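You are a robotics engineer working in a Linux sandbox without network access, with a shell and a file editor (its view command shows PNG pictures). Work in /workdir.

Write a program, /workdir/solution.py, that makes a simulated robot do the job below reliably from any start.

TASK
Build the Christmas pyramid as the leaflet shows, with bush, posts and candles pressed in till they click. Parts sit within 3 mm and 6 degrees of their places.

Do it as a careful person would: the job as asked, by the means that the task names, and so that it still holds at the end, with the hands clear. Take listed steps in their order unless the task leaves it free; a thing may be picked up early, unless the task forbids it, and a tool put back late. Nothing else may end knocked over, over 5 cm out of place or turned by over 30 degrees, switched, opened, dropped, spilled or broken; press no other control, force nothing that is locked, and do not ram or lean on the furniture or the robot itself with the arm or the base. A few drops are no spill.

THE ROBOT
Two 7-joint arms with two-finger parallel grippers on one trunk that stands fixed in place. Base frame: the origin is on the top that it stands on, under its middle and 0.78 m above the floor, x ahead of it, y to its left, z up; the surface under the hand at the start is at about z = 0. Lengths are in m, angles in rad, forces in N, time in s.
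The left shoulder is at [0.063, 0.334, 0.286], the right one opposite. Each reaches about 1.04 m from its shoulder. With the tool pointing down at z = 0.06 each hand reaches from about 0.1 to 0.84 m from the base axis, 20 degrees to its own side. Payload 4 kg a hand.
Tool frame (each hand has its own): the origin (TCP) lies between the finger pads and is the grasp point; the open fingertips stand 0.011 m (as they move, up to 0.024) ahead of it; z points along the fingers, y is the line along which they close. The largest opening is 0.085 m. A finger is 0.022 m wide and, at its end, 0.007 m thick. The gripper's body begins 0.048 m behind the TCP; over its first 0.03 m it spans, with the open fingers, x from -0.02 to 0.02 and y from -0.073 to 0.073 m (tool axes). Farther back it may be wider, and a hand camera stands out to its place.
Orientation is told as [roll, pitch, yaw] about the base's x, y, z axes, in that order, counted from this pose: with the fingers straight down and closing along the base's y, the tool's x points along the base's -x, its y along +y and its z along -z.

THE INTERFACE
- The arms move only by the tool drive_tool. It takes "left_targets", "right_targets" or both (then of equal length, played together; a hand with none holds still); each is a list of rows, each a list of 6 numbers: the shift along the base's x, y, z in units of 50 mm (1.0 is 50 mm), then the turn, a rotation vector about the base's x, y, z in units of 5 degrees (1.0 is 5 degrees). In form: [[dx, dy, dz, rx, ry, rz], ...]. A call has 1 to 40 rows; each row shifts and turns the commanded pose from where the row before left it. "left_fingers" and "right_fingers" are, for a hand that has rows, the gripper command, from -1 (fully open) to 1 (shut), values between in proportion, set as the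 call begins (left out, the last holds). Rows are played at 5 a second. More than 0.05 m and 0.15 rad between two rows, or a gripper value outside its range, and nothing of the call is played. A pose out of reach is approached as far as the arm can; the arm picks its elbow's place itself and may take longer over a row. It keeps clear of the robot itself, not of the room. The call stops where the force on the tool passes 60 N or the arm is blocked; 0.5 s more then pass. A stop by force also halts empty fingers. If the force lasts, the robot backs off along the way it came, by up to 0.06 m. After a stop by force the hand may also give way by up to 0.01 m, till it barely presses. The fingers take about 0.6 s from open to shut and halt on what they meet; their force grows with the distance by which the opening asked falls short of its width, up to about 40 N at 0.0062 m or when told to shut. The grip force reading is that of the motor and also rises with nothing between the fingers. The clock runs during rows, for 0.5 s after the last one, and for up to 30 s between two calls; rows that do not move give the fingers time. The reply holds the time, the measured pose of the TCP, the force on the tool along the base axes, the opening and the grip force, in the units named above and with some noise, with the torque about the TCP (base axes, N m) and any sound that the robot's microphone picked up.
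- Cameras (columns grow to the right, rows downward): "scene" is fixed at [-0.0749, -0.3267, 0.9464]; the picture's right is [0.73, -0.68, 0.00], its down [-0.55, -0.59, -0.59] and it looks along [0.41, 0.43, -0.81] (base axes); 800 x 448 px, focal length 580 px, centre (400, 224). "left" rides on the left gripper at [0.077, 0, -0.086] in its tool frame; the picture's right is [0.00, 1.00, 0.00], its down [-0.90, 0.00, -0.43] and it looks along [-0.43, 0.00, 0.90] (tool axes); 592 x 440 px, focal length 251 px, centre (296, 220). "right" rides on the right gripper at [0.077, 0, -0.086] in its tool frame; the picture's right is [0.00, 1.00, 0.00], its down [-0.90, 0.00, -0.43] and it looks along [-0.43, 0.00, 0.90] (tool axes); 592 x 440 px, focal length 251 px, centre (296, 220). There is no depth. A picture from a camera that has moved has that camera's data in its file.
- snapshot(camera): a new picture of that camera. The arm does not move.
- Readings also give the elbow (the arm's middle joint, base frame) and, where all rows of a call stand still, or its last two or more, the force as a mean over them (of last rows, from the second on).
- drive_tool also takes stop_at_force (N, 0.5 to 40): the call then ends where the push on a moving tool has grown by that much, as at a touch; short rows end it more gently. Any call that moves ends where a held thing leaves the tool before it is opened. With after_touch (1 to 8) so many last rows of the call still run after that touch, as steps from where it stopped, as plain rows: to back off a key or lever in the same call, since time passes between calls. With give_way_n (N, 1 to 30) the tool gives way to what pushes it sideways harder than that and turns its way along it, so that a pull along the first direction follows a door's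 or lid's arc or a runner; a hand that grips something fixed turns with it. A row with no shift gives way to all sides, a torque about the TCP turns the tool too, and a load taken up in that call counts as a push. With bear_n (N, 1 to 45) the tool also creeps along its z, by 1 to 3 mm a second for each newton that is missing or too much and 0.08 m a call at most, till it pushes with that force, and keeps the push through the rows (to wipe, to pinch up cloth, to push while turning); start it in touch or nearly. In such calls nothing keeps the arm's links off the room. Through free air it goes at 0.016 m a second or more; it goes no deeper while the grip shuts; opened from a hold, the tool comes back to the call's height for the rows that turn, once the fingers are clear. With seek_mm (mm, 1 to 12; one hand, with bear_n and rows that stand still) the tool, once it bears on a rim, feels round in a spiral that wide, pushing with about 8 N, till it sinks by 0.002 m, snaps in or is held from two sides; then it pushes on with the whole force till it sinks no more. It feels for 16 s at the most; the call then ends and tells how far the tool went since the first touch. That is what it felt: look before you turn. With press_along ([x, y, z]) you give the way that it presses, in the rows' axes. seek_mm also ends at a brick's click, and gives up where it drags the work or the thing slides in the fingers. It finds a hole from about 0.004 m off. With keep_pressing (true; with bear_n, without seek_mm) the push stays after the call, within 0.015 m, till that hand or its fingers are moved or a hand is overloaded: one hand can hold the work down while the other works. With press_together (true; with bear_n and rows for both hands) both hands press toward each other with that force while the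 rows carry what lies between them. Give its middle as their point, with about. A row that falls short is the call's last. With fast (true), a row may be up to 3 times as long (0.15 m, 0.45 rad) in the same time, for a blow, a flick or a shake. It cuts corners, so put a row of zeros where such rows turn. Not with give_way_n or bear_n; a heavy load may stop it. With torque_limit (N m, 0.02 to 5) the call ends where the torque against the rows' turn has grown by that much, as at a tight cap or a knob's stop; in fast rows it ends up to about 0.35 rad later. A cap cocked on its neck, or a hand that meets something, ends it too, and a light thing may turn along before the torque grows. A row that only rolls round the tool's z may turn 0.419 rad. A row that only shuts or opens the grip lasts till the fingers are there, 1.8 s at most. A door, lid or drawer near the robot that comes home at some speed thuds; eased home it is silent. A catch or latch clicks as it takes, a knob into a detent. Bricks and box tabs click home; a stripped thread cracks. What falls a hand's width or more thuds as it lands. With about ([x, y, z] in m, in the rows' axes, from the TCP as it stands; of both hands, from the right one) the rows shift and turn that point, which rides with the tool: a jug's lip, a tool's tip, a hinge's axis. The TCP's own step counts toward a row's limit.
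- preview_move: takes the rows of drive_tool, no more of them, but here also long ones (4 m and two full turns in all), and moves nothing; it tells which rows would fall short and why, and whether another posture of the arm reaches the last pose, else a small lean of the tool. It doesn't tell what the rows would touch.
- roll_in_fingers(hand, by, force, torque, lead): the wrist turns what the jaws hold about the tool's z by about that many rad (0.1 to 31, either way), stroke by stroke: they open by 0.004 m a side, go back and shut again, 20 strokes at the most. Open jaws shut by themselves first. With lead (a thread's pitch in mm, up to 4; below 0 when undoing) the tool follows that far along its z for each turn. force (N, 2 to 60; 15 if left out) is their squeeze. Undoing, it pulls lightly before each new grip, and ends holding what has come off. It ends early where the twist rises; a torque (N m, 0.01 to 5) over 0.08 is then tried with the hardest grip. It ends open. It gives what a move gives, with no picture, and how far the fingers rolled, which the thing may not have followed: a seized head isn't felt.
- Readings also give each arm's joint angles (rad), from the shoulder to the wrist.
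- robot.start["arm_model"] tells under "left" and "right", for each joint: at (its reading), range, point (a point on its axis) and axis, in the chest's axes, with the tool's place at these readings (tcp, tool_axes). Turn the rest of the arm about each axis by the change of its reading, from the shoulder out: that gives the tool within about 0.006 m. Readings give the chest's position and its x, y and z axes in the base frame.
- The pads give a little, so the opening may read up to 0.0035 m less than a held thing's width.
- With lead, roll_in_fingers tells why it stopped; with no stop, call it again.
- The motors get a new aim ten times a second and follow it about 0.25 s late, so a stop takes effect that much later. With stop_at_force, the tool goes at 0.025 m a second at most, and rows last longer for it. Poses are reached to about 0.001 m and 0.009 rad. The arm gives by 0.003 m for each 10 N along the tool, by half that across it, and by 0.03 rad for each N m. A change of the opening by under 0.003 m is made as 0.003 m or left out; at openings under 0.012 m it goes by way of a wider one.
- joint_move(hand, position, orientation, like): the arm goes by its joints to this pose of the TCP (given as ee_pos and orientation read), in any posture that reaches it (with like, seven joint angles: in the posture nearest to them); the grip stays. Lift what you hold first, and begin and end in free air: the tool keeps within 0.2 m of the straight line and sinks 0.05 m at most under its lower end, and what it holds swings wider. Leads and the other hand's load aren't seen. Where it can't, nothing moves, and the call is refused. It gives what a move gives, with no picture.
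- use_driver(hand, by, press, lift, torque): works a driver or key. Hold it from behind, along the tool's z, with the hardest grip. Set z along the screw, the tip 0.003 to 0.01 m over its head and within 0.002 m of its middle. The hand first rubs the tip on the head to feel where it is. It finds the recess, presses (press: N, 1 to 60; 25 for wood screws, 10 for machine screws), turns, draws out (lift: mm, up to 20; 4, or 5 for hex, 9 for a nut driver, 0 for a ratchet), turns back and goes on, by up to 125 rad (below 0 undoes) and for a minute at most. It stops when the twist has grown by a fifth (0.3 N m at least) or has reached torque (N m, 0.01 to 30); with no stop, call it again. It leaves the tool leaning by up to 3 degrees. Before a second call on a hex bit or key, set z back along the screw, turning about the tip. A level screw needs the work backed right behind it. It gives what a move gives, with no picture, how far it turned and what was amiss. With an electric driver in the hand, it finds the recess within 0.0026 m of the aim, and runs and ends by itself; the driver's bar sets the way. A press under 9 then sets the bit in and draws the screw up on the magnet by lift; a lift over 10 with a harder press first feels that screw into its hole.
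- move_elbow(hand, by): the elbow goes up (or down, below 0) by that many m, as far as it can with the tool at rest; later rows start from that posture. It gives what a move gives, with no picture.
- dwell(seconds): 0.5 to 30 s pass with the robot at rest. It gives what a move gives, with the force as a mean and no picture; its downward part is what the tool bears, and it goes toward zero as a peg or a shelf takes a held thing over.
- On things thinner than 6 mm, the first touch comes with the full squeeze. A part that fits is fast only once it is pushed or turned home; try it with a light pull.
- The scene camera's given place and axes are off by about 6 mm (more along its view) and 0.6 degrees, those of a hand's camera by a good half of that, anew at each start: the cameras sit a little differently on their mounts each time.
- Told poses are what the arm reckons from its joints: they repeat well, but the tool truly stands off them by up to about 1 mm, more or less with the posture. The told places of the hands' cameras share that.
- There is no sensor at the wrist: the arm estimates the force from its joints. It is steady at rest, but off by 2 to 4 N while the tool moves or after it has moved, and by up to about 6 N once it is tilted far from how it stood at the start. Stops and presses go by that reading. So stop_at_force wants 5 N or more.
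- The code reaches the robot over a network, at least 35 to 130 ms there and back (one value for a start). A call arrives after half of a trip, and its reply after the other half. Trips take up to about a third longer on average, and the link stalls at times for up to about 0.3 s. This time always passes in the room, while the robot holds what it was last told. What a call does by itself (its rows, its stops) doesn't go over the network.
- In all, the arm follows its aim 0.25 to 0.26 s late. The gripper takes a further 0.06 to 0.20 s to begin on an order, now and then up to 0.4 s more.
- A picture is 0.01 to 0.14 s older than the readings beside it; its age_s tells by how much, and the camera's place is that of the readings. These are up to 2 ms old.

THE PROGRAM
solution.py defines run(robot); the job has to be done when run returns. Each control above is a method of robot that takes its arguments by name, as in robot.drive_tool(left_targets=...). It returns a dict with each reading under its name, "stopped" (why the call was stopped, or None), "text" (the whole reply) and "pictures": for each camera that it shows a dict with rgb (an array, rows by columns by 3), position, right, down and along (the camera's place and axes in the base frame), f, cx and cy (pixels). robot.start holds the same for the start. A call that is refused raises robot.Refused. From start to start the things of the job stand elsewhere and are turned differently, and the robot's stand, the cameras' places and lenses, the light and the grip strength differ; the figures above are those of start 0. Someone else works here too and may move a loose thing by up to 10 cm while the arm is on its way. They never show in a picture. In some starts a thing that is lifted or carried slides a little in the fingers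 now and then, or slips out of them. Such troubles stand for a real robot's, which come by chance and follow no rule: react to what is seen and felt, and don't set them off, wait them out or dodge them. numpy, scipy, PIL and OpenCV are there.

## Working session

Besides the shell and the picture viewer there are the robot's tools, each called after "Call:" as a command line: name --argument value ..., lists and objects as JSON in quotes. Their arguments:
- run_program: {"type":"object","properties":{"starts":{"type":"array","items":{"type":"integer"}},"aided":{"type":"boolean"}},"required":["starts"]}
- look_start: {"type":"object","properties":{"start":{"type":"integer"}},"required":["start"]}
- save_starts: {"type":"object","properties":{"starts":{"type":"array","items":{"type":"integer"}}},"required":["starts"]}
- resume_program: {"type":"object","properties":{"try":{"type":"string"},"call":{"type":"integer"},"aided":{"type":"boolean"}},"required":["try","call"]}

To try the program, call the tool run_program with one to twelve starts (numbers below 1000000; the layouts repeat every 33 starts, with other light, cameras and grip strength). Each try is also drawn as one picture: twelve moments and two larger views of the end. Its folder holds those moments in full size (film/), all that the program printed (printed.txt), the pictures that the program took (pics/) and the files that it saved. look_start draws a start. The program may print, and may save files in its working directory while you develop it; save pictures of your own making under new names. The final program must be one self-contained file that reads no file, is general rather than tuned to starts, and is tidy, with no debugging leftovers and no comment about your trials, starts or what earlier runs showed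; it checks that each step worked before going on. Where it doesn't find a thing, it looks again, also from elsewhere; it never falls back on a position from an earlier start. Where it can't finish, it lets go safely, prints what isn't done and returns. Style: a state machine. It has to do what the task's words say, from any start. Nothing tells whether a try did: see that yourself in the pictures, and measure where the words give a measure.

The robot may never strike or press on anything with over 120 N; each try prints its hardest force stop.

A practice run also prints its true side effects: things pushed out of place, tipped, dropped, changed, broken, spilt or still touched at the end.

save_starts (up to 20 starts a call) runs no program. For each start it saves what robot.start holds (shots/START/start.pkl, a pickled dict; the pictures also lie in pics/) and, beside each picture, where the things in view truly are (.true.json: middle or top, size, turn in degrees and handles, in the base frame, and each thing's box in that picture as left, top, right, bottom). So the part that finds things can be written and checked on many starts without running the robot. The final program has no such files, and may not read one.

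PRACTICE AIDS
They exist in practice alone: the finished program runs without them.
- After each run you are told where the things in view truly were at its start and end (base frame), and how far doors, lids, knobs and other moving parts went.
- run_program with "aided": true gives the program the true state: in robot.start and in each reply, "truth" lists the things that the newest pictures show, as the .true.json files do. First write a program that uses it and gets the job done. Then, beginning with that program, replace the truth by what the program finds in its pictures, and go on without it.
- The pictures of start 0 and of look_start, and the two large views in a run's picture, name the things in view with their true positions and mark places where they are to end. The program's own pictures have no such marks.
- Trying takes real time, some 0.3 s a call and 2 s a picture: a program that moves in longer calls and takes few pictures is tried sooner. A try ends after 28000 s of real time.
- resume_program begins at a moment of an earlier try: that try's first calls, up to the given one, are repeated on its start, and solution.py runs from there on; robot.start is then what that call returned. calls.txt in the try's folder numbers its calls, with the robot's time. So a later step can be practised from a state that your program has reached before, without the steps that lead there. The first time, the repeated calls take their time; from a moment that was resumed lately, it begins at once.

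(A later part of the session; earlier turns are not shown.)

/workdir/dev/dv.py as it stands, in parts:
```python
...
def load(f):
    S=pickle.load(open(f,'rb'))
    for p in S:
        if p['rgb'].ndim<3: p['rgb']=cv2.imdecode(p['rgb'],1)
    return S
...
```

```bash
cd /workdir && cat dev/fake.py; ls runs; ls data; cat lg.sh m.py; ./lg.sh 014_start7 0 170 | head -120
```

```text
import pickle
class Fake:
    """kinematic stand-in for the robot, for planner tests"""
    class Refused(Exception): pass
    def __init__(s,n=2):
        s.start=pickle.load(open(f'/workdir/shots/{n}/start.pkl','rb')); s.r=dict(s.start); s.t=0
        s.k={h:Kinematics(s.start['arm_model'][h],np.array(s.start['chest position'])) for h in HANDS}
    def put(s,h,T,q):
        s.r[h+'_ee_pos']=T[:3,3]; s.r[h+'_orientation']=Rotation.from_matrix(T[:3,:3]@DOWN).as_euler('xyz'); s.r[h+'_joint angles']=q; s.r['t']=s.t; s.r['stopped']=None
        return s.r
    def joint_move(s,hand,position,orientation,like):
        s.t+=.7+abs(np.array(like)-s.r[hand+'_joint angles']).max()/.35
        return s.put(hand,pose(position,Rotation.from_euler('xyz',orientation).as_matrix()@DOWN),np.array(like))
    def drive_tool(s,**a):
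        h='left' if 'left_targets' in a else 'right'; d=np.sum(a[h+'_targets'],0); s.t+=.5+.2*len(a[h+'_targets'])
        T=pose(s.r[h+'_ee_pos']+d[:3]*.05,turn(d[3:]*5*DEG)@Rotation.from_euler('xyz',s.r[h+'_orientation']).as_matrix()@DOWN)
        if h+'_fingers' in a: s.r[h+'_grip_width']=.085*(1-a[h+'_fingers'])/2
        q=s.k[h].nearest(T,np.array(s.r[h+'_joint angles']))
        return s.put(h,T,q if q is not None else s.r[h+'_joint angles'])
003_start0
004_start0
005_start0
006_start11
006_start18
006_start2
006_start25
006_start29
006_start5
007_start0
008_start0
009_start0
009_start1
010_start0
010_start2
011_start2
012_start2
013_start2
014_start0
014_start2
014_start7
015_start7
016_start7
017_start7
cal0.pkl
cal2.pkl
dims.pkl
explore0.pkl
mount_11.pkl
mount_18.pkl
mount_2.pkl
mount_25.pkl
mount_29.pkl
mount_5.pkl
q0.pkl
q1.pkl
src_v1
survey_11.pkl
survey_18.pkl
survey_2.pkl
survey_25.pkl
survey_29.pkl
survey_5.pkl
#!/bin/bash
# lg.sh run [from-call]: compact log
sed 's/stopped in row [0-9]* ([a-z]* hand): //; s/; the commanded pose.*//; s/ None//g; s/-0\.00/0/g; s/0\.00/0/g; s/-0\.0\([] ]\)/0\1/g' /workdir/runs/$1/log.txt | awk -F/ -v n=${2:-0} '!($1+0<n && $1 ~ /^[0-9]+$/)' | cut -c1-${3:-190}
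import sys,cv2,numpy as np
# m.py cols size files... -> v/a.jpg (square tiles)
cols,size=int(sys.argv[1]),int(sys.argv[2]); ims=[cv2.resize(cv2.imread(f),(size,size),interpolation=cv2.INTER_AREA) for f in sys.argv[3:]]
while len(ims)%cols: ims.append(ims[0]*0)
cv2.imwrite('/workdir/v/a.jpg',np.vstack([np.hstack(ims[i:i+cols]) for i in range(0,len(ims),cols)]))
25/51 calibrated left 7 [-1.4 -3.6 -0.8 0.1 0.2 0.2] [361.2 -79.5 8.5 0.0 0 0.2] [-0.04 -0.04 0] (0.73 0.73 0.76 0.73 0.73 0.74 0.73)
50/96 calibrated right 7 [0.6 -2.3 -6.8 0.7 -0.2 -0.1] [360.4 -79.6 8.6 0.1 0 0.1] [-0.02 -0.02 0] (0.82 0.81 0.80 0.80 0.82 0.84 0.82)
50/96 -- FIND cpu 9 real 115
50/96 found turntable (0.81 0.21) ([443.0 -422.6 7.8 0 0 60.1])
50/96 found hub (0.62) ([455.7 70.7 8.5 0 0 0.3])
50/96 found beam (0.78 0.49) ([167.3 -64.9 8.8 0.0 0.0 51.8])
50/96 found post (0.69 0.59 0.29) ([470.7 -269.5 8.1 0 -0.1 4.2] [470.8 -209.4 8.1 0 -0.1 11.0])
50/96 found spindle (0.75 0.40) ([470.8 -329.6 8.2 0.0 0 -0.5])
50/96 found candle (0.79 0.78 0.77 0.73 0.24) ([335.6 -244.7 8.3 0 0.0 0.3] [335.8 -374.6 8.3 0.0 0.0 0] [335.7 -309.6 8.5 0.0 0.0 0] [335.9 -439.7 8.3 0.0 0.0 0.0])
50/96 found spruce (0.67 0.65 0.64) ([421.6 -288.5 8.4 0 0 -0.4] [220.8 -415.0 8.5 0.0 0.0 0.1] [402.5 -231.5 8.5 0.0 0.0 0])
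50/96 found vane (0.82 0.78 0.77 0.77 0.76 0.71 0.39) ([205.1 149.9 9.1 -0.9 3.1 0.0] [365.3 280.8 9.0 -3.3 3.7 0.6] [205.7 280.6 8.1 -3.1 3.2 0.6] [205.2 214.2 10.1 -3.0
50/96 found bush (0.79 0.30) ([264.8 103.1 8.0 2.2 4.4 -0.4])
50/96 found vane holder (0.70 0.63 0.63 0.58 0.52 0.50 0.44) 
50/96 PLAN bush right seat 0 cost 1.80 0.07 1.73 grasp (0 0 35 0 0 0) take (268 102 43 -4 2 -91) 35.80 put (360 -80 64 0 0 -120) 35.80
55/132 close 0.84 165.45 [266.3 102.1 9.0 0 0 -90.3] moved [0.9 1.4 1.2 4.4 -2.2 0.0]
58/136 grasped 19.60 of 19.80 [-0.22 -0.06 0.58 0.10 -0.05 -0.15] [0.40 1.30 -1.10]
59/136 grip 0.93 55.00 [1.04 0.35 0.16 -0.01 -2.00 0] tip [-0.16 0.36 0.14]
60/138 -- ALIGN cpu 53 real 216
63/142 grip 0.92 55.00 [0.18 -0.13 0.22 0.03 -0.11 0] tip [0.12 -0.15 0.22]
63/142 parent foot 0.84 453.45 [360.7 -79.9 8.5 0.1 0.0 0.1] moved [0.27 -0.28 -0.18 -0.01 0.03 -0.01]
66/144 grip 0.92 55.00 [-0.34 -0.33 0.06 -0.04 0.02 0] tip [-0.33 -0.30 0.07]
66/144 parent foot 0.80 911.36 [360.7 -80.0 8.2 0.1 0.0 0.1] moved [-0.02 -0.10 -0.24 -0.03 0.01 0]
66/144 -- INSERT cpu 53 real 229
67/145   miss [-0.95 0.19 0]
68/146   miss [0.05 -0.21 0]
69/147   probe 6.83 short -0.07 off [-0.05 0.10 0] [2.10 1.70 -1.10]
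70/149   probe 5.43 short 3.13 off [0.05 0 0] [0.0 -0.6 4.1]
71/150   ! drive_tool snap
71/150   pressed True [0.45 0.63 -1.66] [-2.7 -0.7 18.8]
75/154 placed 0.93 68.59 [0.28 -0.28 1.25 -0.50 -1.14 0] (truth [-0.67 0 1.29] 163.00 0)
75/154 -- CHOOSE cpu 54 real 252
75/154 PLAN spindle right seat 0 cost 0.16 0.08 0.08 grasp (0 0 129 0 0 0) take (471 -330 138 0 0 164) 23.10 put (361 -80 157 0 0 165) 23.10
80/161 close 0.66 320.93 [470.5 -330.1 8.3 -0.1 -0.1 145.3] moved [0.1 0.5 0.1 0 -0.1 -19.2]
83/165 grasped 8.10 of 7.10 [0.47 -0.56 -0.49 -0.15 0.05 -0.02] [1.40 1.70 -1.70]
84/165 grip 0.64 153.73 [-0.22 0.05 -0.15 0 0.09 0] tip [-0.01 0.05 -0.15]
85/166 -- ALIGN cpu 54 real 269
89/174 grip 0.58 160.10 [0.14 -0.10 0.03 -0.26 -0.37 0] tip [-0.70 0.48 0.03]
89/174 parent foot 0.77 548.90 [360.3 -79.8 8.3 0.1 0.0 0.1] moved [-0.34 0.19 0.06 0.02 0 -0.02]
92/176 grip 0.66 158.65 [0.16 0.09 -0.11 0.14 -0.28 0] tip [-0.47 -0.23 -0.10]
92/176 parent foot 0.77 1125.59 [360.2 -79.9 8.6 0.1 0 0.1] moved [-0.16 -0.10 0.36 0.01 -0.01 0]
92/176 -- INSERT cpu 56 real 285
93/177   miss [0.99 -0.31 0]
94/178   miss [0.29 0.19 0]
95/179   miss [0.39 0.19 0]
96/180   miss [-0.29 -0.73 0]
97/181   miss [-0.29 -0.73 0]
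98/182   miss [-0.19 0.77 0]
100/184   probe 6.42 short 0.72 off [-0.41 -0.38 0] [2.2 3.0 -0.2]
101/186   probe 21.22 short 4.62 off [0.27 0.31 0] [0.1 1.3 8.3]
101/186   pressed True [0.3 0.3 3.1] [0.1 1.3 8.3]
105/190 placed 0.69 200.95 [-0.29 -0.29 1.72 -0.27 0.16 0.01] (truth [-0.1 0.0 3.4] -90 0)
105/190 -- CHOOSE cpu 56 real 311
105/190 PLAN turntable right seat 0 cost 2.87 0.35 1.12 grasp (-13 0 36 0 -42 0) take (456 -423 44 0 -42 -180) 36.00 put (364 -93 91 0 -42 105) 36.00
112/202 close 0.89 789.61 [442.2 -423.0 8.4 -0.1 0 -179.9] moved [0.73 0.37 0.59 -0.06 -0.03 -0.03]
115/206 grasped 19.90 of 20 [-0.01 0.37 -0.02 -0.14 0.03 0.07] [2.00 1.90 -0.40]
116/206 grip 0.88 318.81 [-0.42 0.25 0.08 -0.27 0.07 0.55] tip [-0.37 0.55 0.07]
117/207 -- ALIGN cpu 57 real 336
124/220 grip 0.80 319.53 [-0.21 -0.23 -0.09 0.10 -0.07 -0.01] tip [-0.26 -0.30 -0.07]
124/220 parent foot 0.85 487.83 [360.5 -79.8 8.8 0.1 0 0.1] moved [0.34 0.13 0.19 -0.01 -0.01 0.05]
124/220 parent spindle 0.63 395.18 [360.8 -79.6 30.1 -0.3 0.5 165.2] moved [-0.20 -0.27 1.32 -0.17 0.46 0]
125/222 -- INSERT cpu 59 real 361
126/223   miss [0.02 0.02 0]
127/224   probe 7.26 short -0.34 off [-0.28 0.07 0] [2.50 1.30 -0.30]
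128/226   probe 15.66 short 0.06 off [-0.32 0.13 0] [1.60 1.10 -1.50]
129/227   miss [0.07 0 0]
130/228   probe 7.20 short 0.10 off [0.24 -0.12 0] [1.30 0.90 -1.30]
131/233   slid [-0.7 -0.8 3.8]
132/234   probe 5.30 short 2.27 off [-1.10 0.08 0] [2.6 2.2 5.0]
132/234   pressed True [-1.09 0.08 0.76] [2.6 2.2 5.0]
136/239 placed 0.88 357.41 [0.24 0.67 0.54 0.31 -0.09 0.28] (truth [-0.39 -0.35 0.86] -165.00 0)
136/239 -- CHOOSE cpu 59 real 399
136/239 PLAN spruce right seat 2 cost 1.66 0.17 0.66 grasp (-7 0 41 0 -25 0) take (422 -296 50 0 -25 90) 38.40 put (401 -93 104 0 -25 150) 38.40
145/280 close 0.63 243.47 [421.4 -288.6 8.8 0 0.0 90.7] moved [-0.10 0.17 0.43 0.01 0.01 1.11]
148/284 grasped 22.10 of 22.40 [0.30 0.18 0.28 -0.08 0 0.07] [2.10 2.00 -0.70]
149/284 grip 0.70 104.52 [0.38 0.55 -0.14 0.46 0.29 -0.21] tip [0.58 0.19 -0.20]
150/286 -- ALIGN cpu 91 real 475
154/293 grip 0.75 103.54 [-0.15 0.46 0.26 -0.08 -0.10 0.04] tip [-0.22 0.52 0.29]
154/293 parent foot 0.77 405.54 [359.9 -80.1 7.9 0.1 -0.1 0.1] moved [-0.62 -0.30 -0.92 0.02 -0.07 -0.09]
154/293 parent spindle 0.74 149.46 [359.2 -80.2 31.6 2.1 -5.2 165.0] moved [0.7 0.5 2.4 2.4 -5.7 -0.1]
154/293 parent turntable 0.47 459.10 [361.1 -79.6 56.2 3.6 -1.3 107.4] moved [0.43 0.43 -1.29 -1.93 -0.32 2.40]
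159/301 grip 0.66 103.54 [-0.59 -0.08 0.15 -0.07 -0.16 0.03] tip [-0.70 -0.03 0.18]
159/301 parent foot 0.76 818.88 [359.9 -80.0 8.1 0.1 -0.2 0.0] moved [0.02 0.05 0.16 0 -0.09 -0.02]
159/301 parent spindle 0.64 215.94 [359.0 -80.3 33.3 2.9 -6.9 164.9] moved [0.29 0.22 1.51 0.81 -1.82 -0.01]
159/301 parent turntable 0.50 716.87 [359.7 -79.8 55.9 4.9 -2.4 105.0] moved [0.24 1.75 -2.13 -0.64 -1.03 -2.22]
159/301 -- INSERT cpu 93 real 501
160/303   miss [0.08 -0.72 0]
161/304   miss [-0.02 0.98 0]
162/305   miss [0.28 -0.62 0]
163/305   miss [0.02 0.25 0]
164/307   probe 6.00 short 2.01 off [0.76 0.40 0] [2.10 2.20 2.30]
165/324   seek [0.85 -0.24 2.75] (0 0 0)
166/325   probe 4.32 short 4.02 off [1.27 -0.55 0] [-0.6 3.0 16.1]
166/325   pressed True [1.13 -0.53 2.42] [-0.6 3.0 16.1]
171/330 placed 0.76 126.73 [0.5 1.1 3.8 -1.2 3.1 0] (truth [-2.6 -0.4 3.4] -30 1)
171/330 -- CHOOSE cpu 93 real 594
171/330 PLAN spruce right seat 0 cost 1.50 0.62 0.48 grasp (4 0 43 0 12 0) take (401 -228 51 0 12 120) 32.40 put (356 -43 106 6 12 76) 38.40
178/360 close 0.58 207.00 [402.3 -232.0 9.6 0.0 0 120.0] moved [-0.30 0.41 1.06 0.02 0 0]
181/364 grasped 22.40 of 22.40 [-0.55 0.55 -0.89 0.09 -0.07 0.17] [1.80 0.90 0.40]
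182/364 grip 0.74 84.15 [-0.70 0.45 -0.62 0.31 0.06 0.07] tip [-0.65 0.22 -0.61]
183/365 -- ALIGN cpu 113 real 648
187/374 grip 0.75 78.92 [0.33 0.06 -0.28 -0.10 -0.32 -0.02] tip [0.09 0.14 -0.31]
187/374 parent foot 0.79 396.59 [360.2 -79.8 8.4 0.1 -0.2 0.1] moved [0.28 0.17 0.31 -0.02 0 0.10]
187/374 parent spindle 0.24 89.55 [359.0 -80.6 33.7 5.2 -7.4 164.7] moved [0.20 0.55 0.05 2.22 -0.54 -0.26]
187/374 parent turntable 0.85 337.52 [360.0 -79.9 56.6 1.4 -0.5 104.4] moved [-0.2 0.1 0.4 -3.5 1.8 -0.9]
190/377 grip 0.73 79.27 [0.19 0.24 -0.17 0.01 0.35 0] tip [0.45 0.23 -0.14]
190/377 parent foot 0.74 853.68 [360.1 -79.7 8.6 0.1 -0.2 0.1] moved [-0.05 0.17 0.25 -0.01 0.01 -0.04]
190/377 parent spindle 0.37 188.84 [359.1 -80.6 33.9 6.1 -6.2 164.6] moved [0 0.7 0.0 3.1 0.7 -0.4]
190/377 parent turntable 0.82 602.09 [360.0 -79.7 56.9 1.2 -0.5 104.4] moved [-0.67 0.08 -0.01 -1.08 -2.98 0.13]
190/377 -- INSERT cpu 115 real 669
191/379   miss [-0.68 -0.02 0]
192/380   miss [0.35 -0.64 0]
193/381   miss [-0.23 0.18 0]
194/382   miss [-0.01 -0.07 0]
195/383   probe 7.51 short 0.21 off [-0.13 -0.45 0] [2.10 2.40 -0.50]
196/384   probe 3.41 short 2.62 off [0.45 -0.26 0] [1.9 2.0 4.5]
196/384   pressed True [0.41 -0.25 1.11] [1.9 2.0 4.5]
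200/388 placed 0.69 102.00 [-0.30 -1.01 1.53 -0.83 1.20 -0.01] (truth [0.09 0.87 -0.49] -134.00 1)
200/388 -- CHOOSE cpu 115 real 688
200/388 PLAN spruce right seat 1 cost 2.21 1.31 0.50 grasp (-4 0 43 0 -12 0) take (224 -417 51 0 -12 150) 38.40 put (333 -107 106 1 -11 44) 38.40
207/410 close 0.64 236.49 [220.6 -415.2 9.2 0 0.0 150.0] moved [0.13 0.27 0.72 0 0.03 -0.10]
```

View /workdir/start0/pics/000_scene.png

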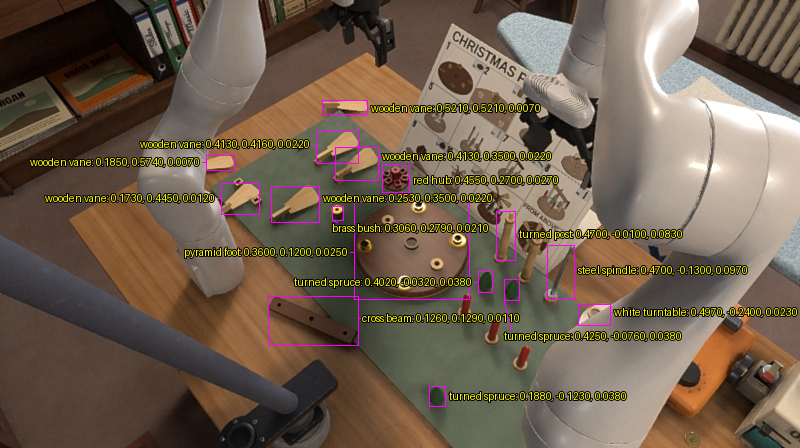

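```bash
cd /workdir && ./lg.sh 017_start7 0 150 | grep -v -e ' miss ' -e '-- ' -e 'refit foot' -e ' grip ' | head -150
```

```text
0/0 resume 0 /workdir/runs/016_start7/ck 228
228/0 PLAN post right seat 1 cost 0.24 0.13 0.11 grasp (0 0 109 0 0 0) take (471 -209 117 0 0 56) 31.00 put (360 -148 138 0 0 120) 31.00
234/475 close 0.72 306.82 [470.5 -209.7 9.1 -0.1 -0.1 51.1] moved [-0.4 0.1 1.1 0 0 -4.9]
237/479 grasped 16.50 of 15.00 [-0.01 0.13 -0.52 0.14 0.23 -0.24] [1.20 1.40 -1.50]
247/490   probe 7.40 short -0.20 off [0.25 0.20 0] [1.10 2.80 -0.60]
248/491   probe 7.30 short 3.30 off [0.74 0.44 0] [-0.2 1.1 7.4]
249/492   ! drive_tool snap
249/492   pressed True [1.03 0.54 -0.80] [-1.6 0.2 17.1]
253/497 placed 0.74 183.74 [0.46 0.31 0.99 0.30 -0.02 0] (truth [0.12 0.04 0.87] -27.00 0)
253/497 PLAN post right seat 0 cost 0.10 0.04 0.05 grasp (0 0 109 0 0 0) take (471 -269 117 0 0 79) 31.00 put (360 -12 138 0 0 105) 31.00
259/504 close 0.75 300.24 [470.5 -269.8 9.2 -0.1 0.0 81.3] moved [-0.32 0.23 1.13 0.01 0.01 2.05]
262/508 grasped 16.50 of 15.00 [0.32 0.17 0.08 0.04 -0.12 -0.09] [2.90 1.20 -0.40]
272/518   probe 6.56 short -0.14 off [-0.25 0.07 0] [1.20 2.30 -0.50]
273/520   probe 7.36 short 4.36 off [0.23 0.47 0] [1.5 1.9 7.7]
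274/521   ! drive_tool snap
274/521   pressed True [0.70 2.45 -0.33] [-1.5 1.4 15.1]
279/526 placed 0.76 185.81 [0.43 -0.60 0.76 -0.12 -0.10 0] (truth [0.05 -0.28 1.14] -64.00 0)
279/526 PLAN beam right seat 0 cost 0.78 0.59 0.19 grasp (0 0 27 0 0 0) take (167 -65 36 0 0 -128) 42.00 put (360 -80 187 0 0 90) 42.00
285/537 close 0.84 407.57 [166.5 -65.1 8.5 0.0 0.0 -128.1] moved [0.60 -0.56 -0.36 0.02 0.01 0.13]
288/541 grasped 26.00 of 26.00 [-0.30 -0.50 -0.40 -0.17 -0.01 -0.07] [1.6 3.3 -0.5]
296/556 refit spindle 0.69 171.70 [360.6 -79.8 31.8 0.2 -0.3 0.1] moved [0.8 -0.7 -1.8 1.2 0.3 -164.9] (truth [-0.29 0.08 0.23] -85.00 0)
300/561   probe 12.36 short 0.16 off [-0.04 0.45 0] [1.20 2.60 -1.40]
302/563   probe 6.25 short -0.05 off [-0.16 -0.27 0] [0.20 1.80 -1.40]
304/566   probe 5.65 short -0.05 off [0.01 -0.14 0] [1.30 2.00 -1.60]
305/567   probe 12.45 short 2.05 off [0.14 0.26 0] [0.90 2.30 2.20]
305/567   pressed True [0.14 0.26 0.55] [0.90 2.30 2.20]
308/570 placed 0.75 222.41 [0.32 -0.38 -0.33 0.20 -0.06 0.01] (truth [0.85 -0.22 0.73] -90 0)
308/570 PLAN candle right seat 2 cost 1.04 0.08 0.07 grasp (4 0 66 0 12 0) take (338 -306 74 0 12 60) 29.20 put (288 -23 94 0 12 135) 29.20
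315/579 close 0.71 101.73 [335.2 -309.9 8.7 0 0.0 66.6] moved [-0.5 0.4 0.2 0 0.0 6.6]
318/583 grasped 14.00 of 13.20 [0.47 0.41 -0.28 0.01 -0.03 -0.06] [1.60 1.70 -0.30]
329/598   probe 7.44 short -0.06 off [-0.16 -0.17 0] [2.40 2.70 0.70]
330/600   probe 8.44 short 3.05 off [-0.08 0.04 0] [-0.4 1.3 8.1]
331/601   ! drive_tool snap
331/601   pressed True [0.40 0.11 0.25] [-0.1 -0.9 20.4]
335/605 placed 0.72 50.47 [0.68 -1.01 1.42 -0.56 -0.34 0.01] 
335/605 PLAN candle right seat 3 cost 1.09 0.10 0.09 grasp (4 0 66 0 12 0) take (335 -241 74 0 12 105) 29.20 put (288 -132 94 0 12 150) 29.20
344/617 close 0.75 104.75 [335.5 -244.9 8.2 0 0.0 111.8] moved [-0.2 0.2 -0.1 0 0.0 6.5]
347/621 grasped 14.00 of 13.20 [0.52 -0.26 -0.41 -0.15 0.09 0.11] [1.80 2.60 -0.20]
359/634   probe 6.60 short 0.60 off [-0.04 0.12 0] [1.60 1.00 -0.60]
360/636   probe 9.10 short 2.00 off [0.16 0.45 0] [1.3 0.9 5.9]
361/637   ! drive_tool snap
361/637   pressed True [0.21 0.01 -0.69] [1.1 -1.6 20.4]
365/642 placed 0.68 49.91 [1.55 -0.97 0.87 -0.44 -0.46 -0.01] 
365/642 PLAN candle right seat 0 cost 1.18 0.15 0.12 grasp (-4 0 66 0 -12 0) take (338 -378 74 0 -12 120) 29.20 put (433 -27 95 0 -12 165) 29.20
372/652 close 0.74 144.51 [335.5 -375.0 9.1 0.0 0.0 119.8] moved [-0.14 0.45 0.79 0.02 0.03 -0.17]
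375/656 grasped 14.00 of 13.20 [1.11 0.06 0.15 0.23 -0.33 -0.10] [2.4 3.0 0.2]
386/669   probe 6.85 short -0.06 off [0.38 -0.44 0] [1.90 0.70 -1.60]
387/670   probe 8.44 short 5.65 off [0.48 0.11 0] [0.9 -0.6 9.1]
388/671   ! drive_tool snap
388/671   pressed True [2.6 -0.7 3.2] [0.2 -4.2 21.4]
393/677 placed 0.76 87.64 [1.26 0.23 1.64 0.60 -0.90 -0.02] 
393/677 PLAN candle right seat 1 cost 1.07 0.11 0.06 grasp (-4 0 66 0 -12 0) take (340 -441 74 0 -12 165) 29.20 put (433 -134 94 0 -12 180) 29.20
399/686 close 0.76 144.27 [335.6 -440.0 8.6 0 0.0 168.4] moved [0.3 0.4 0.3 0 0.0 3.4]
402/689 grasped 14.00 of 13.20 [0.51 0 -0.74 -0.08 0.02 -0.28] [0.10 2.80 -1.60]
415/705   probe 6.68 short 0.68 off [-0.30 -0.12 0] [3.9 1.6 -0.9]
416/707   probe 9.18 short 3.29 off [-0.05 0.15 0] [0.1 0.6 8.6]
417/708   ! drive_tool snap
417/708   pressed True [0.09 0.50 0.68] [-2.0 0.7 21.2]
421/712 placed 0.77 89.97 [1.66 0.28 1.28 0.03 -1.22 0.01] 
421/712 PLAN hub right seat 0 cost 0.67 0.04 0.63 grasp (0 0 45 0 0 0) take (456 71 54 0 0 -180) 33.20 put (359 -81 229 0 0 -180) 33.20
428/721 close 0.77 1344.22 [455.2 70.2 8.1 0 0 -179.9] moved [0.45 0.54 -0.37 0 -0.01 -0.15]
431/725 grasped 16.80 of 17.20 [0.07 0.67 1.07 0.29 0.11 -0.01] [0 1.00 -0.80]
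439/735 refit spindle 0.61 108.51 [360.4 -79.5 31.0 0.1 0.0 0.1] moved [-0.20 -0.10 -0.06 -0.06 0.25 0] (truth [-0.45 -0.28 1.00] -85.00 0)
443/739   probe 6.96 short 0.16 off [-0.27 -0.04 0] [1.50 1.60 -1.30]
444/741   probe 21.16 short 3.36 off [0.43 0.80 0] [0.8 1.8 4.7]
444/741   pressed True [0.43 0.81 1.86] [0.8 1.8 4.7]
448/746 placed 0.76 659.57 [0.09 -0.07 -0.15 0.02 0.04 0.25] (truth [-0.40 -0.08 0.50] -90 0)
448/746 PLAN vane right seat 3 cost 1.85 0.31 0.75 grasp (19 0 41 0 12 0) take (227 283 48 -3 15 0) 23.90 put (322 -80 230 0 12 -180) 23.90
454/763 close 0.84 526.59 [204.7 281.7 9.6 -1.2 3.3 0.3] moved [-1.00 1.01 1.53 2.00 0.14 -0.30]
457/767 grasped 8.10 of 7.90 [0.34 -0.23 0.33 -0.15 0.07 0.11] [1.70 1.10 -0.60]
462/780 refit hub 0.81 684.06 [360.5 -79.7 183.8 0.0 0.1 0.4] moved [0.15 0.04 0.02 -0.14 0.07 0.20] (truth [-0.55 -0.33 0.20] -90 0)
465/783 refit hub 0.78 1279.98 [360.6 -79.8 183.5 -0.1 0.2 0.3] moved [0.04 0 -0.30 -0.09 0.14 -0.02] (truth [-0.66 -0.19 0.46] -90 0)
467/785   probe 6.90 short -0.10 off [-0.12 0.19 0] [1.80 1.70 -2.00]
468/786   probe 9.40 short 2.26 off [0.04 0.63 0] [0.7 2.8 4.4]
468/786   pressed True [0.03 0.63 0.76] [0.7 2.8 4.4]
472/790 placed 0.68 202.32 [0.01 0.03 0.31 0.41 0.48 -0.01] (truth [-1.2 0.2 -6.1] 90 7)
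472/790 PLAN vane right seat 2 cost 2.71 1.20 1.10 grasp (14 0 41 0 0 0) take (221 151 50 -1 3 0) 23.90 put (344 -50 231 0 0 120) 23.90
477/809 close 0.85 462.18 [205.2 150.2 8.7 -0.1 2.8 0.1] moved [0.13 0.32 -0.42 0.75 -0.25 0.08]
480/813 grasped 8.10 of 7.90 [0.12 -0.04 0.35 0.03 0.17 -0.39] [0.40 2.50 -1.90]
485/828 refit hub 0.81 481.31 [360.7 -79.9 183.7 0 -2.3 0.1] moved [-0.10 0.09 0.12 0.07 -2.56 -0.19] (truth [0.03 -0.07 0.29] -90 2)
488/831 refit hub 0.79 1084.48 [360.6 -79.9 184.0 0.0 -2.3 0.1] moved [0.04 0.07 0.05 0.06 -0.01 0.02] (truth [0.16 -0.06 0.02] -90 2)
490/834   probe 7.00 short -0.29 off [-0.30 -0.41 0] [1.70 2.70 -0.60]
491/835   probe 9.21 short 1.89 off [-0.61 0.23 0] [0.70 2.80 0.30]
491/835   pressed True [-0.55 0.23 0.37] [0.70 2.80 0.30]
494/838 placed 0.68 239.03 [1.72 0.96 -0.86 1.45 -0.89 -0.28] (truth [-0.8 1.6 -4.9] 30 8)
494/838 PLAN vane right seat 5 cost 3.18 1.31 1.08 grasp (19 0 41 0 12 0) take (386 151 49 -2 15 0) 23.90 put (378 -113 232 2 11 -59) 23.90
500/860 close 0.87 500.24 [365.0 150.2 8.3 -0.3 2.6 0.2] moved [-0.04 0.04 -0.73 1.47 -0.81 0.19]
503/864 grasped 8.10 of 7.90 [0.62 0.07 0.90 0.19 -0.01 0.15] [1.40 2.40 -1.00]
508/870 refit hub 0.75 658.28 [359.5 -79.0 184.3 -1.1 -1.6 0.1] moved [-0.99 1.10 0.08 -1.14 0.71 -0.15] (truth [-1.01 0.67 -0.27] -90 3)
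511/872 refit hub 0.77 1218.13 [359.6 -78.9 183.7 -1.5 -2.2 0.1] moved [-0.12 -0.12 -0.57 -0.38 -0.55 0.07] (truth [-0.94 0.47 0.35] -90 3)
513/875   probe 6.85 short 0.34 off [0.05 0.48 0] [0.10 1.40 -1.60]
514/876   probe 9.84 short 0.83 off [0.44 0.10 0] [0.80 2.30 2.00]
514/876   pressed True [0.50 0.06 -0.66] [0.80 2.30 2.00]
517/880 placed 0.64 197.97 [0.92 1.21 1.37 1.68 -0.13 0.23] (truth [1.4 -2.2 -5.7] -150 5)
517/880 PLAN vane right seat 0 cost 3.46 1.96 1.10 grasp (14 0 41 0 0 0) take (222 217 50 -3 4 1) 23.90 put (392 -78 232 -1 -2 0) 23.90
523/890 close 0.82 540.51 [205.1 216.0 8.9 -0.1 2.9 0.1] moved [0 1.82 -1.08 2.93 -0.98 -0.77]
526/893 grasped 8.10 of 7.90 [-0.47 -0.57 0.61 0 0.18 -0.02] [1.90 2.90 0.30]
532/901 refit hub 0.78 597.75 [360.8 -79.7 184.0 0.3 -1.8 0.4] moved [1.35 -0.57 0.25 1.77 0.29 0.37] (truth [-0.23 -0.23 0.06] -90 2)
535/904 refit hub 0.78 1116.45 [360.8 -79.4 183.2 0.3 -2.1 0.3] moved [0.05 0.09 -0.35 0.05 -0.27 -0.13] (truth [-0.15 -0.51 0.77] -90 2)
540/909   probe 7.24 short -0.68 off [0.12 0.28 0] [0.90 2.00 -0.30]
541/911   probe 8.82 short 1.03 off [-0.33 -0.07 0] [1.00 2.10 1.00]
541/911   pressed True [-0.27 -0.06 -0.48] [1.00 2.10 1.00]
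544/914 placed 0.66 206.30 [0.10 0.49 -0.36 -0.41 0.33 -0.11] (truth [0.5 0.2 -6.0] -90 5)
544/914 PLAN vane right seat 4 cost 4.84 1.92 2.11 grasp (9 0 41 0 -12 0) take (377 283 49 -3 -8 1) 23.90 put (345 -105 229 2 -11 -120) 23.90
550/923 close 0.85 549.87 [365.0 282.2 9.1 -0.4 3.0 0.0] moved [-0.24 1.41 0.22 2.99 -0.63 -0.61]
553/927 grasped 8.10 of 7.90 [0.27 -0.10 0.21 -0.04 -0.13 0.21] [1.00 1.50 0.40]
559/937 refit hub 0.73 557.29 [360.4 -79.8 183.5 -0.6 0.2 0.3] moved [-0.25 -0.49 0.20 -0.93 2.35 0.12] (truth [-0.46 0.57 0.55] -90 1)
562/940 refit hub 0.71 1034.87 [360.6 -80.0 183.1 -0.7 0.2 0.3] moved [-0.06 -0.27 -0.77 -0.06 -0.02 -0.12] (truth [-0.64 0.77 0.89] -90 1)
564/943   probe 6.67 short 0.17 off [0.44 0.35 0] [1.00 1.20 -0.20]
565/944   probe 9.67 short 1.89 off [0.41 0.53 0] [0.5 1.4 3.5]
565/944   pressed True [0.41 0.52 0.38] [0.5 1.4 3.5]
569/948 placed 0.72 182.91 [0.21 -0.33 -1.59 -0.55 -1.50 0.14] (truth [-1.2 -0.6 -5.2] 151.00 6)
569/948 PLAN vane right seat 1 cost 4.84 1.00 2.61 grasp (4 0 39 0 -25 0) take (270 354 33 -32 -12 145) 17.90 put (373 -58 228 0 -24 60) 23.90
575/962 close 0.76 491.03 [290.5 361.0 1.2 -31.8 9.8 132.1] moved [0.95 0.29 1.07 0.09 0.23 0.01]
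578/966 grasped 8.10 of 7.90 [-0.01 -0.10 -0.60 0.31 -0.24 0.29] [1.70 2.30 -2.10]
582/971 refit hub 0.70 410.64 [360.4 -80.0 184.0 0.5 -0.8 0.7] moved [-0.58 0.36 0.70 1.15 -1.00 0.17] (truth [-0.20 0.19 0.05] -89.00 1)
585/974 refit hub 0.73 820.83 [360.4 -79.8 183.5 0.5 -1.0 0.7] moved [-0.14 0.12 -0.59 0 -0.26 0.08] (truth [-0.08 -0.09 0.54] -89.00 1)
587/976   probe 6.90 short -0.42 off [0.26 0.49 0] [0.20 2.00 0.40]
588/977   probe 9.08 short 1.37 off [0.52 0.57 0] [2.10 1.90 1.30]
588/977   pressed True [0.55 0.59 -0.12] [2.10 1.90 1.30]
591/981 placed 0.21 188.97 [0.39 2.42 0.37 1.66 0.07 -2.84] (truth [-6.1 3.1 -3.8] -23.00 5)
```

```bash
cd /workdir && ls runs/017_start7 runs/017_start7/film; ls runs/017_start7/pics | wc -l; ls runs/014_start7/pics | wc -l; cat shots/7/*scene*.true.json 2>/dev/null | head -c 1500; ls shots/7 shots/7/pics
```

```text
runs/017_start7:
calls.txt
ck
film
film.png
log.txt
o
pics
printed.txt
solution.py

runs/017_start7/film:
00_463s.png
01_488s.png
02_541s.png
03_571s.png
04_602s.png
05_668s.png
06_704s.png
07_782s.png
08_829s.png
09_873s.png
10_971s.png
11_981s.png
170
126
shots/7:
pics
start.pkl

shots/7/pics:
000_left.json
000_left.png
000_left.true.json
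000_right.json
000_right.png
000_right.true.json
000_scene.json
000_scene.png
000_scene.true.json
```

View /workdir/runs/017_start7/film.png

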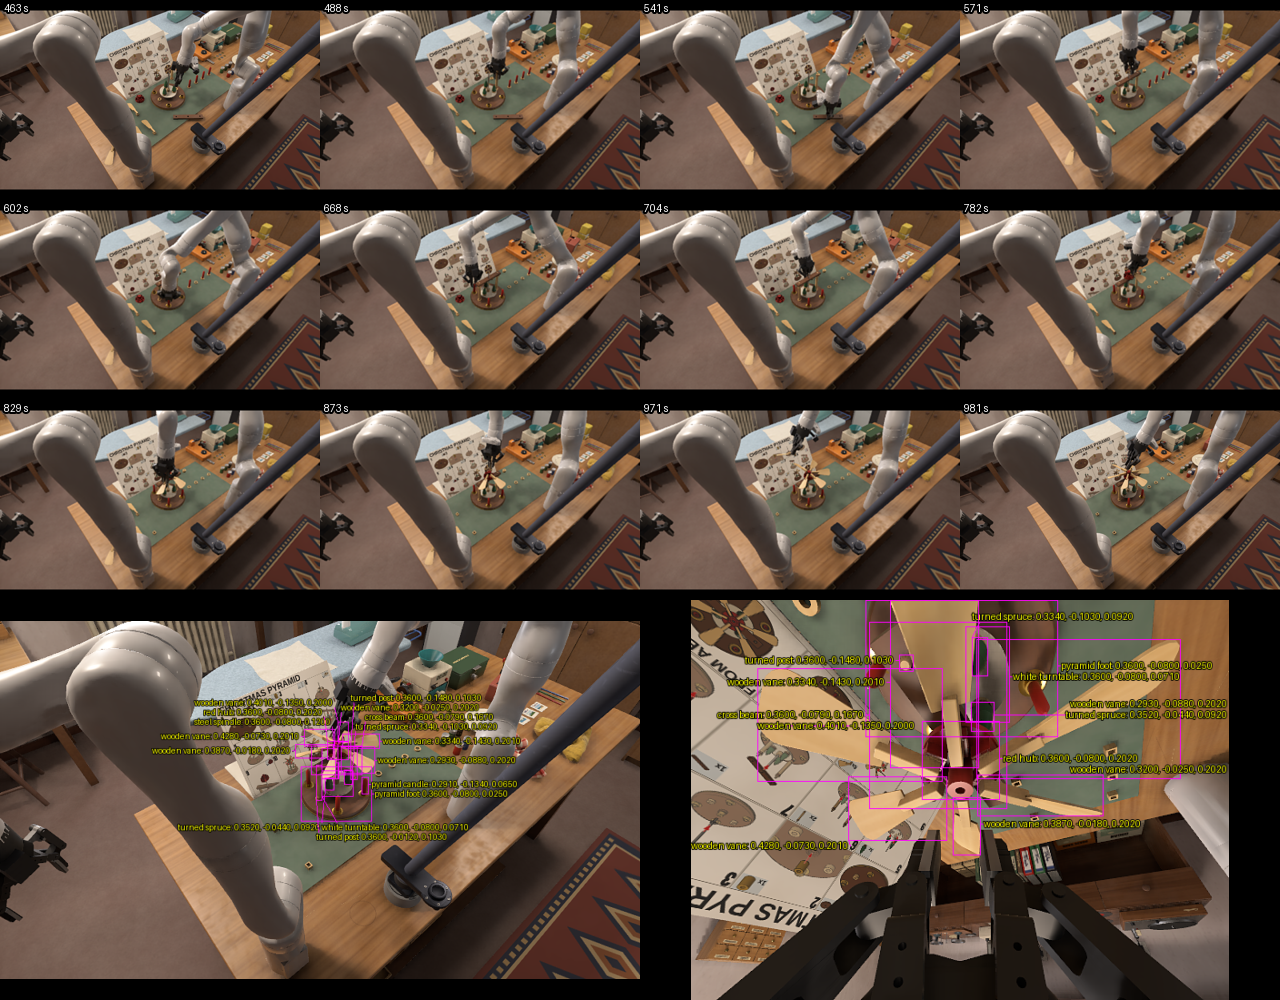

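```bash
cd /workdir && python3 -c "
import json
for t in json.load(open('shots/7/pics/000_scene.true.json'))[:30]: print(t)
" 2>&1 | cut -c1-260 | head -30; tail -5 runs/017_start7/calls.txt | cut -c1-200; cat runs/017_start7/printed.txt
```

```text
Traceback (most recent call last):
  File "<string>", line 3, in <module>
    for t in json.load(open('shots/7/pics/000_scene.true.json'))[:30]: print(t)
             ~~~~~~~~~~~~~~~~~~~~~~~~~~~~~~~~~~~~~~~~~~~~~~~~~~~^^^^^
KeyError: slice(None, 30, None)
587 976.5 s drive_tool
588 977.9 s drive_tool
589 979.2 s drive_tool
590 981.0 s drive_tool
591 981.0 s snapshot
cpu 50 real 772
```

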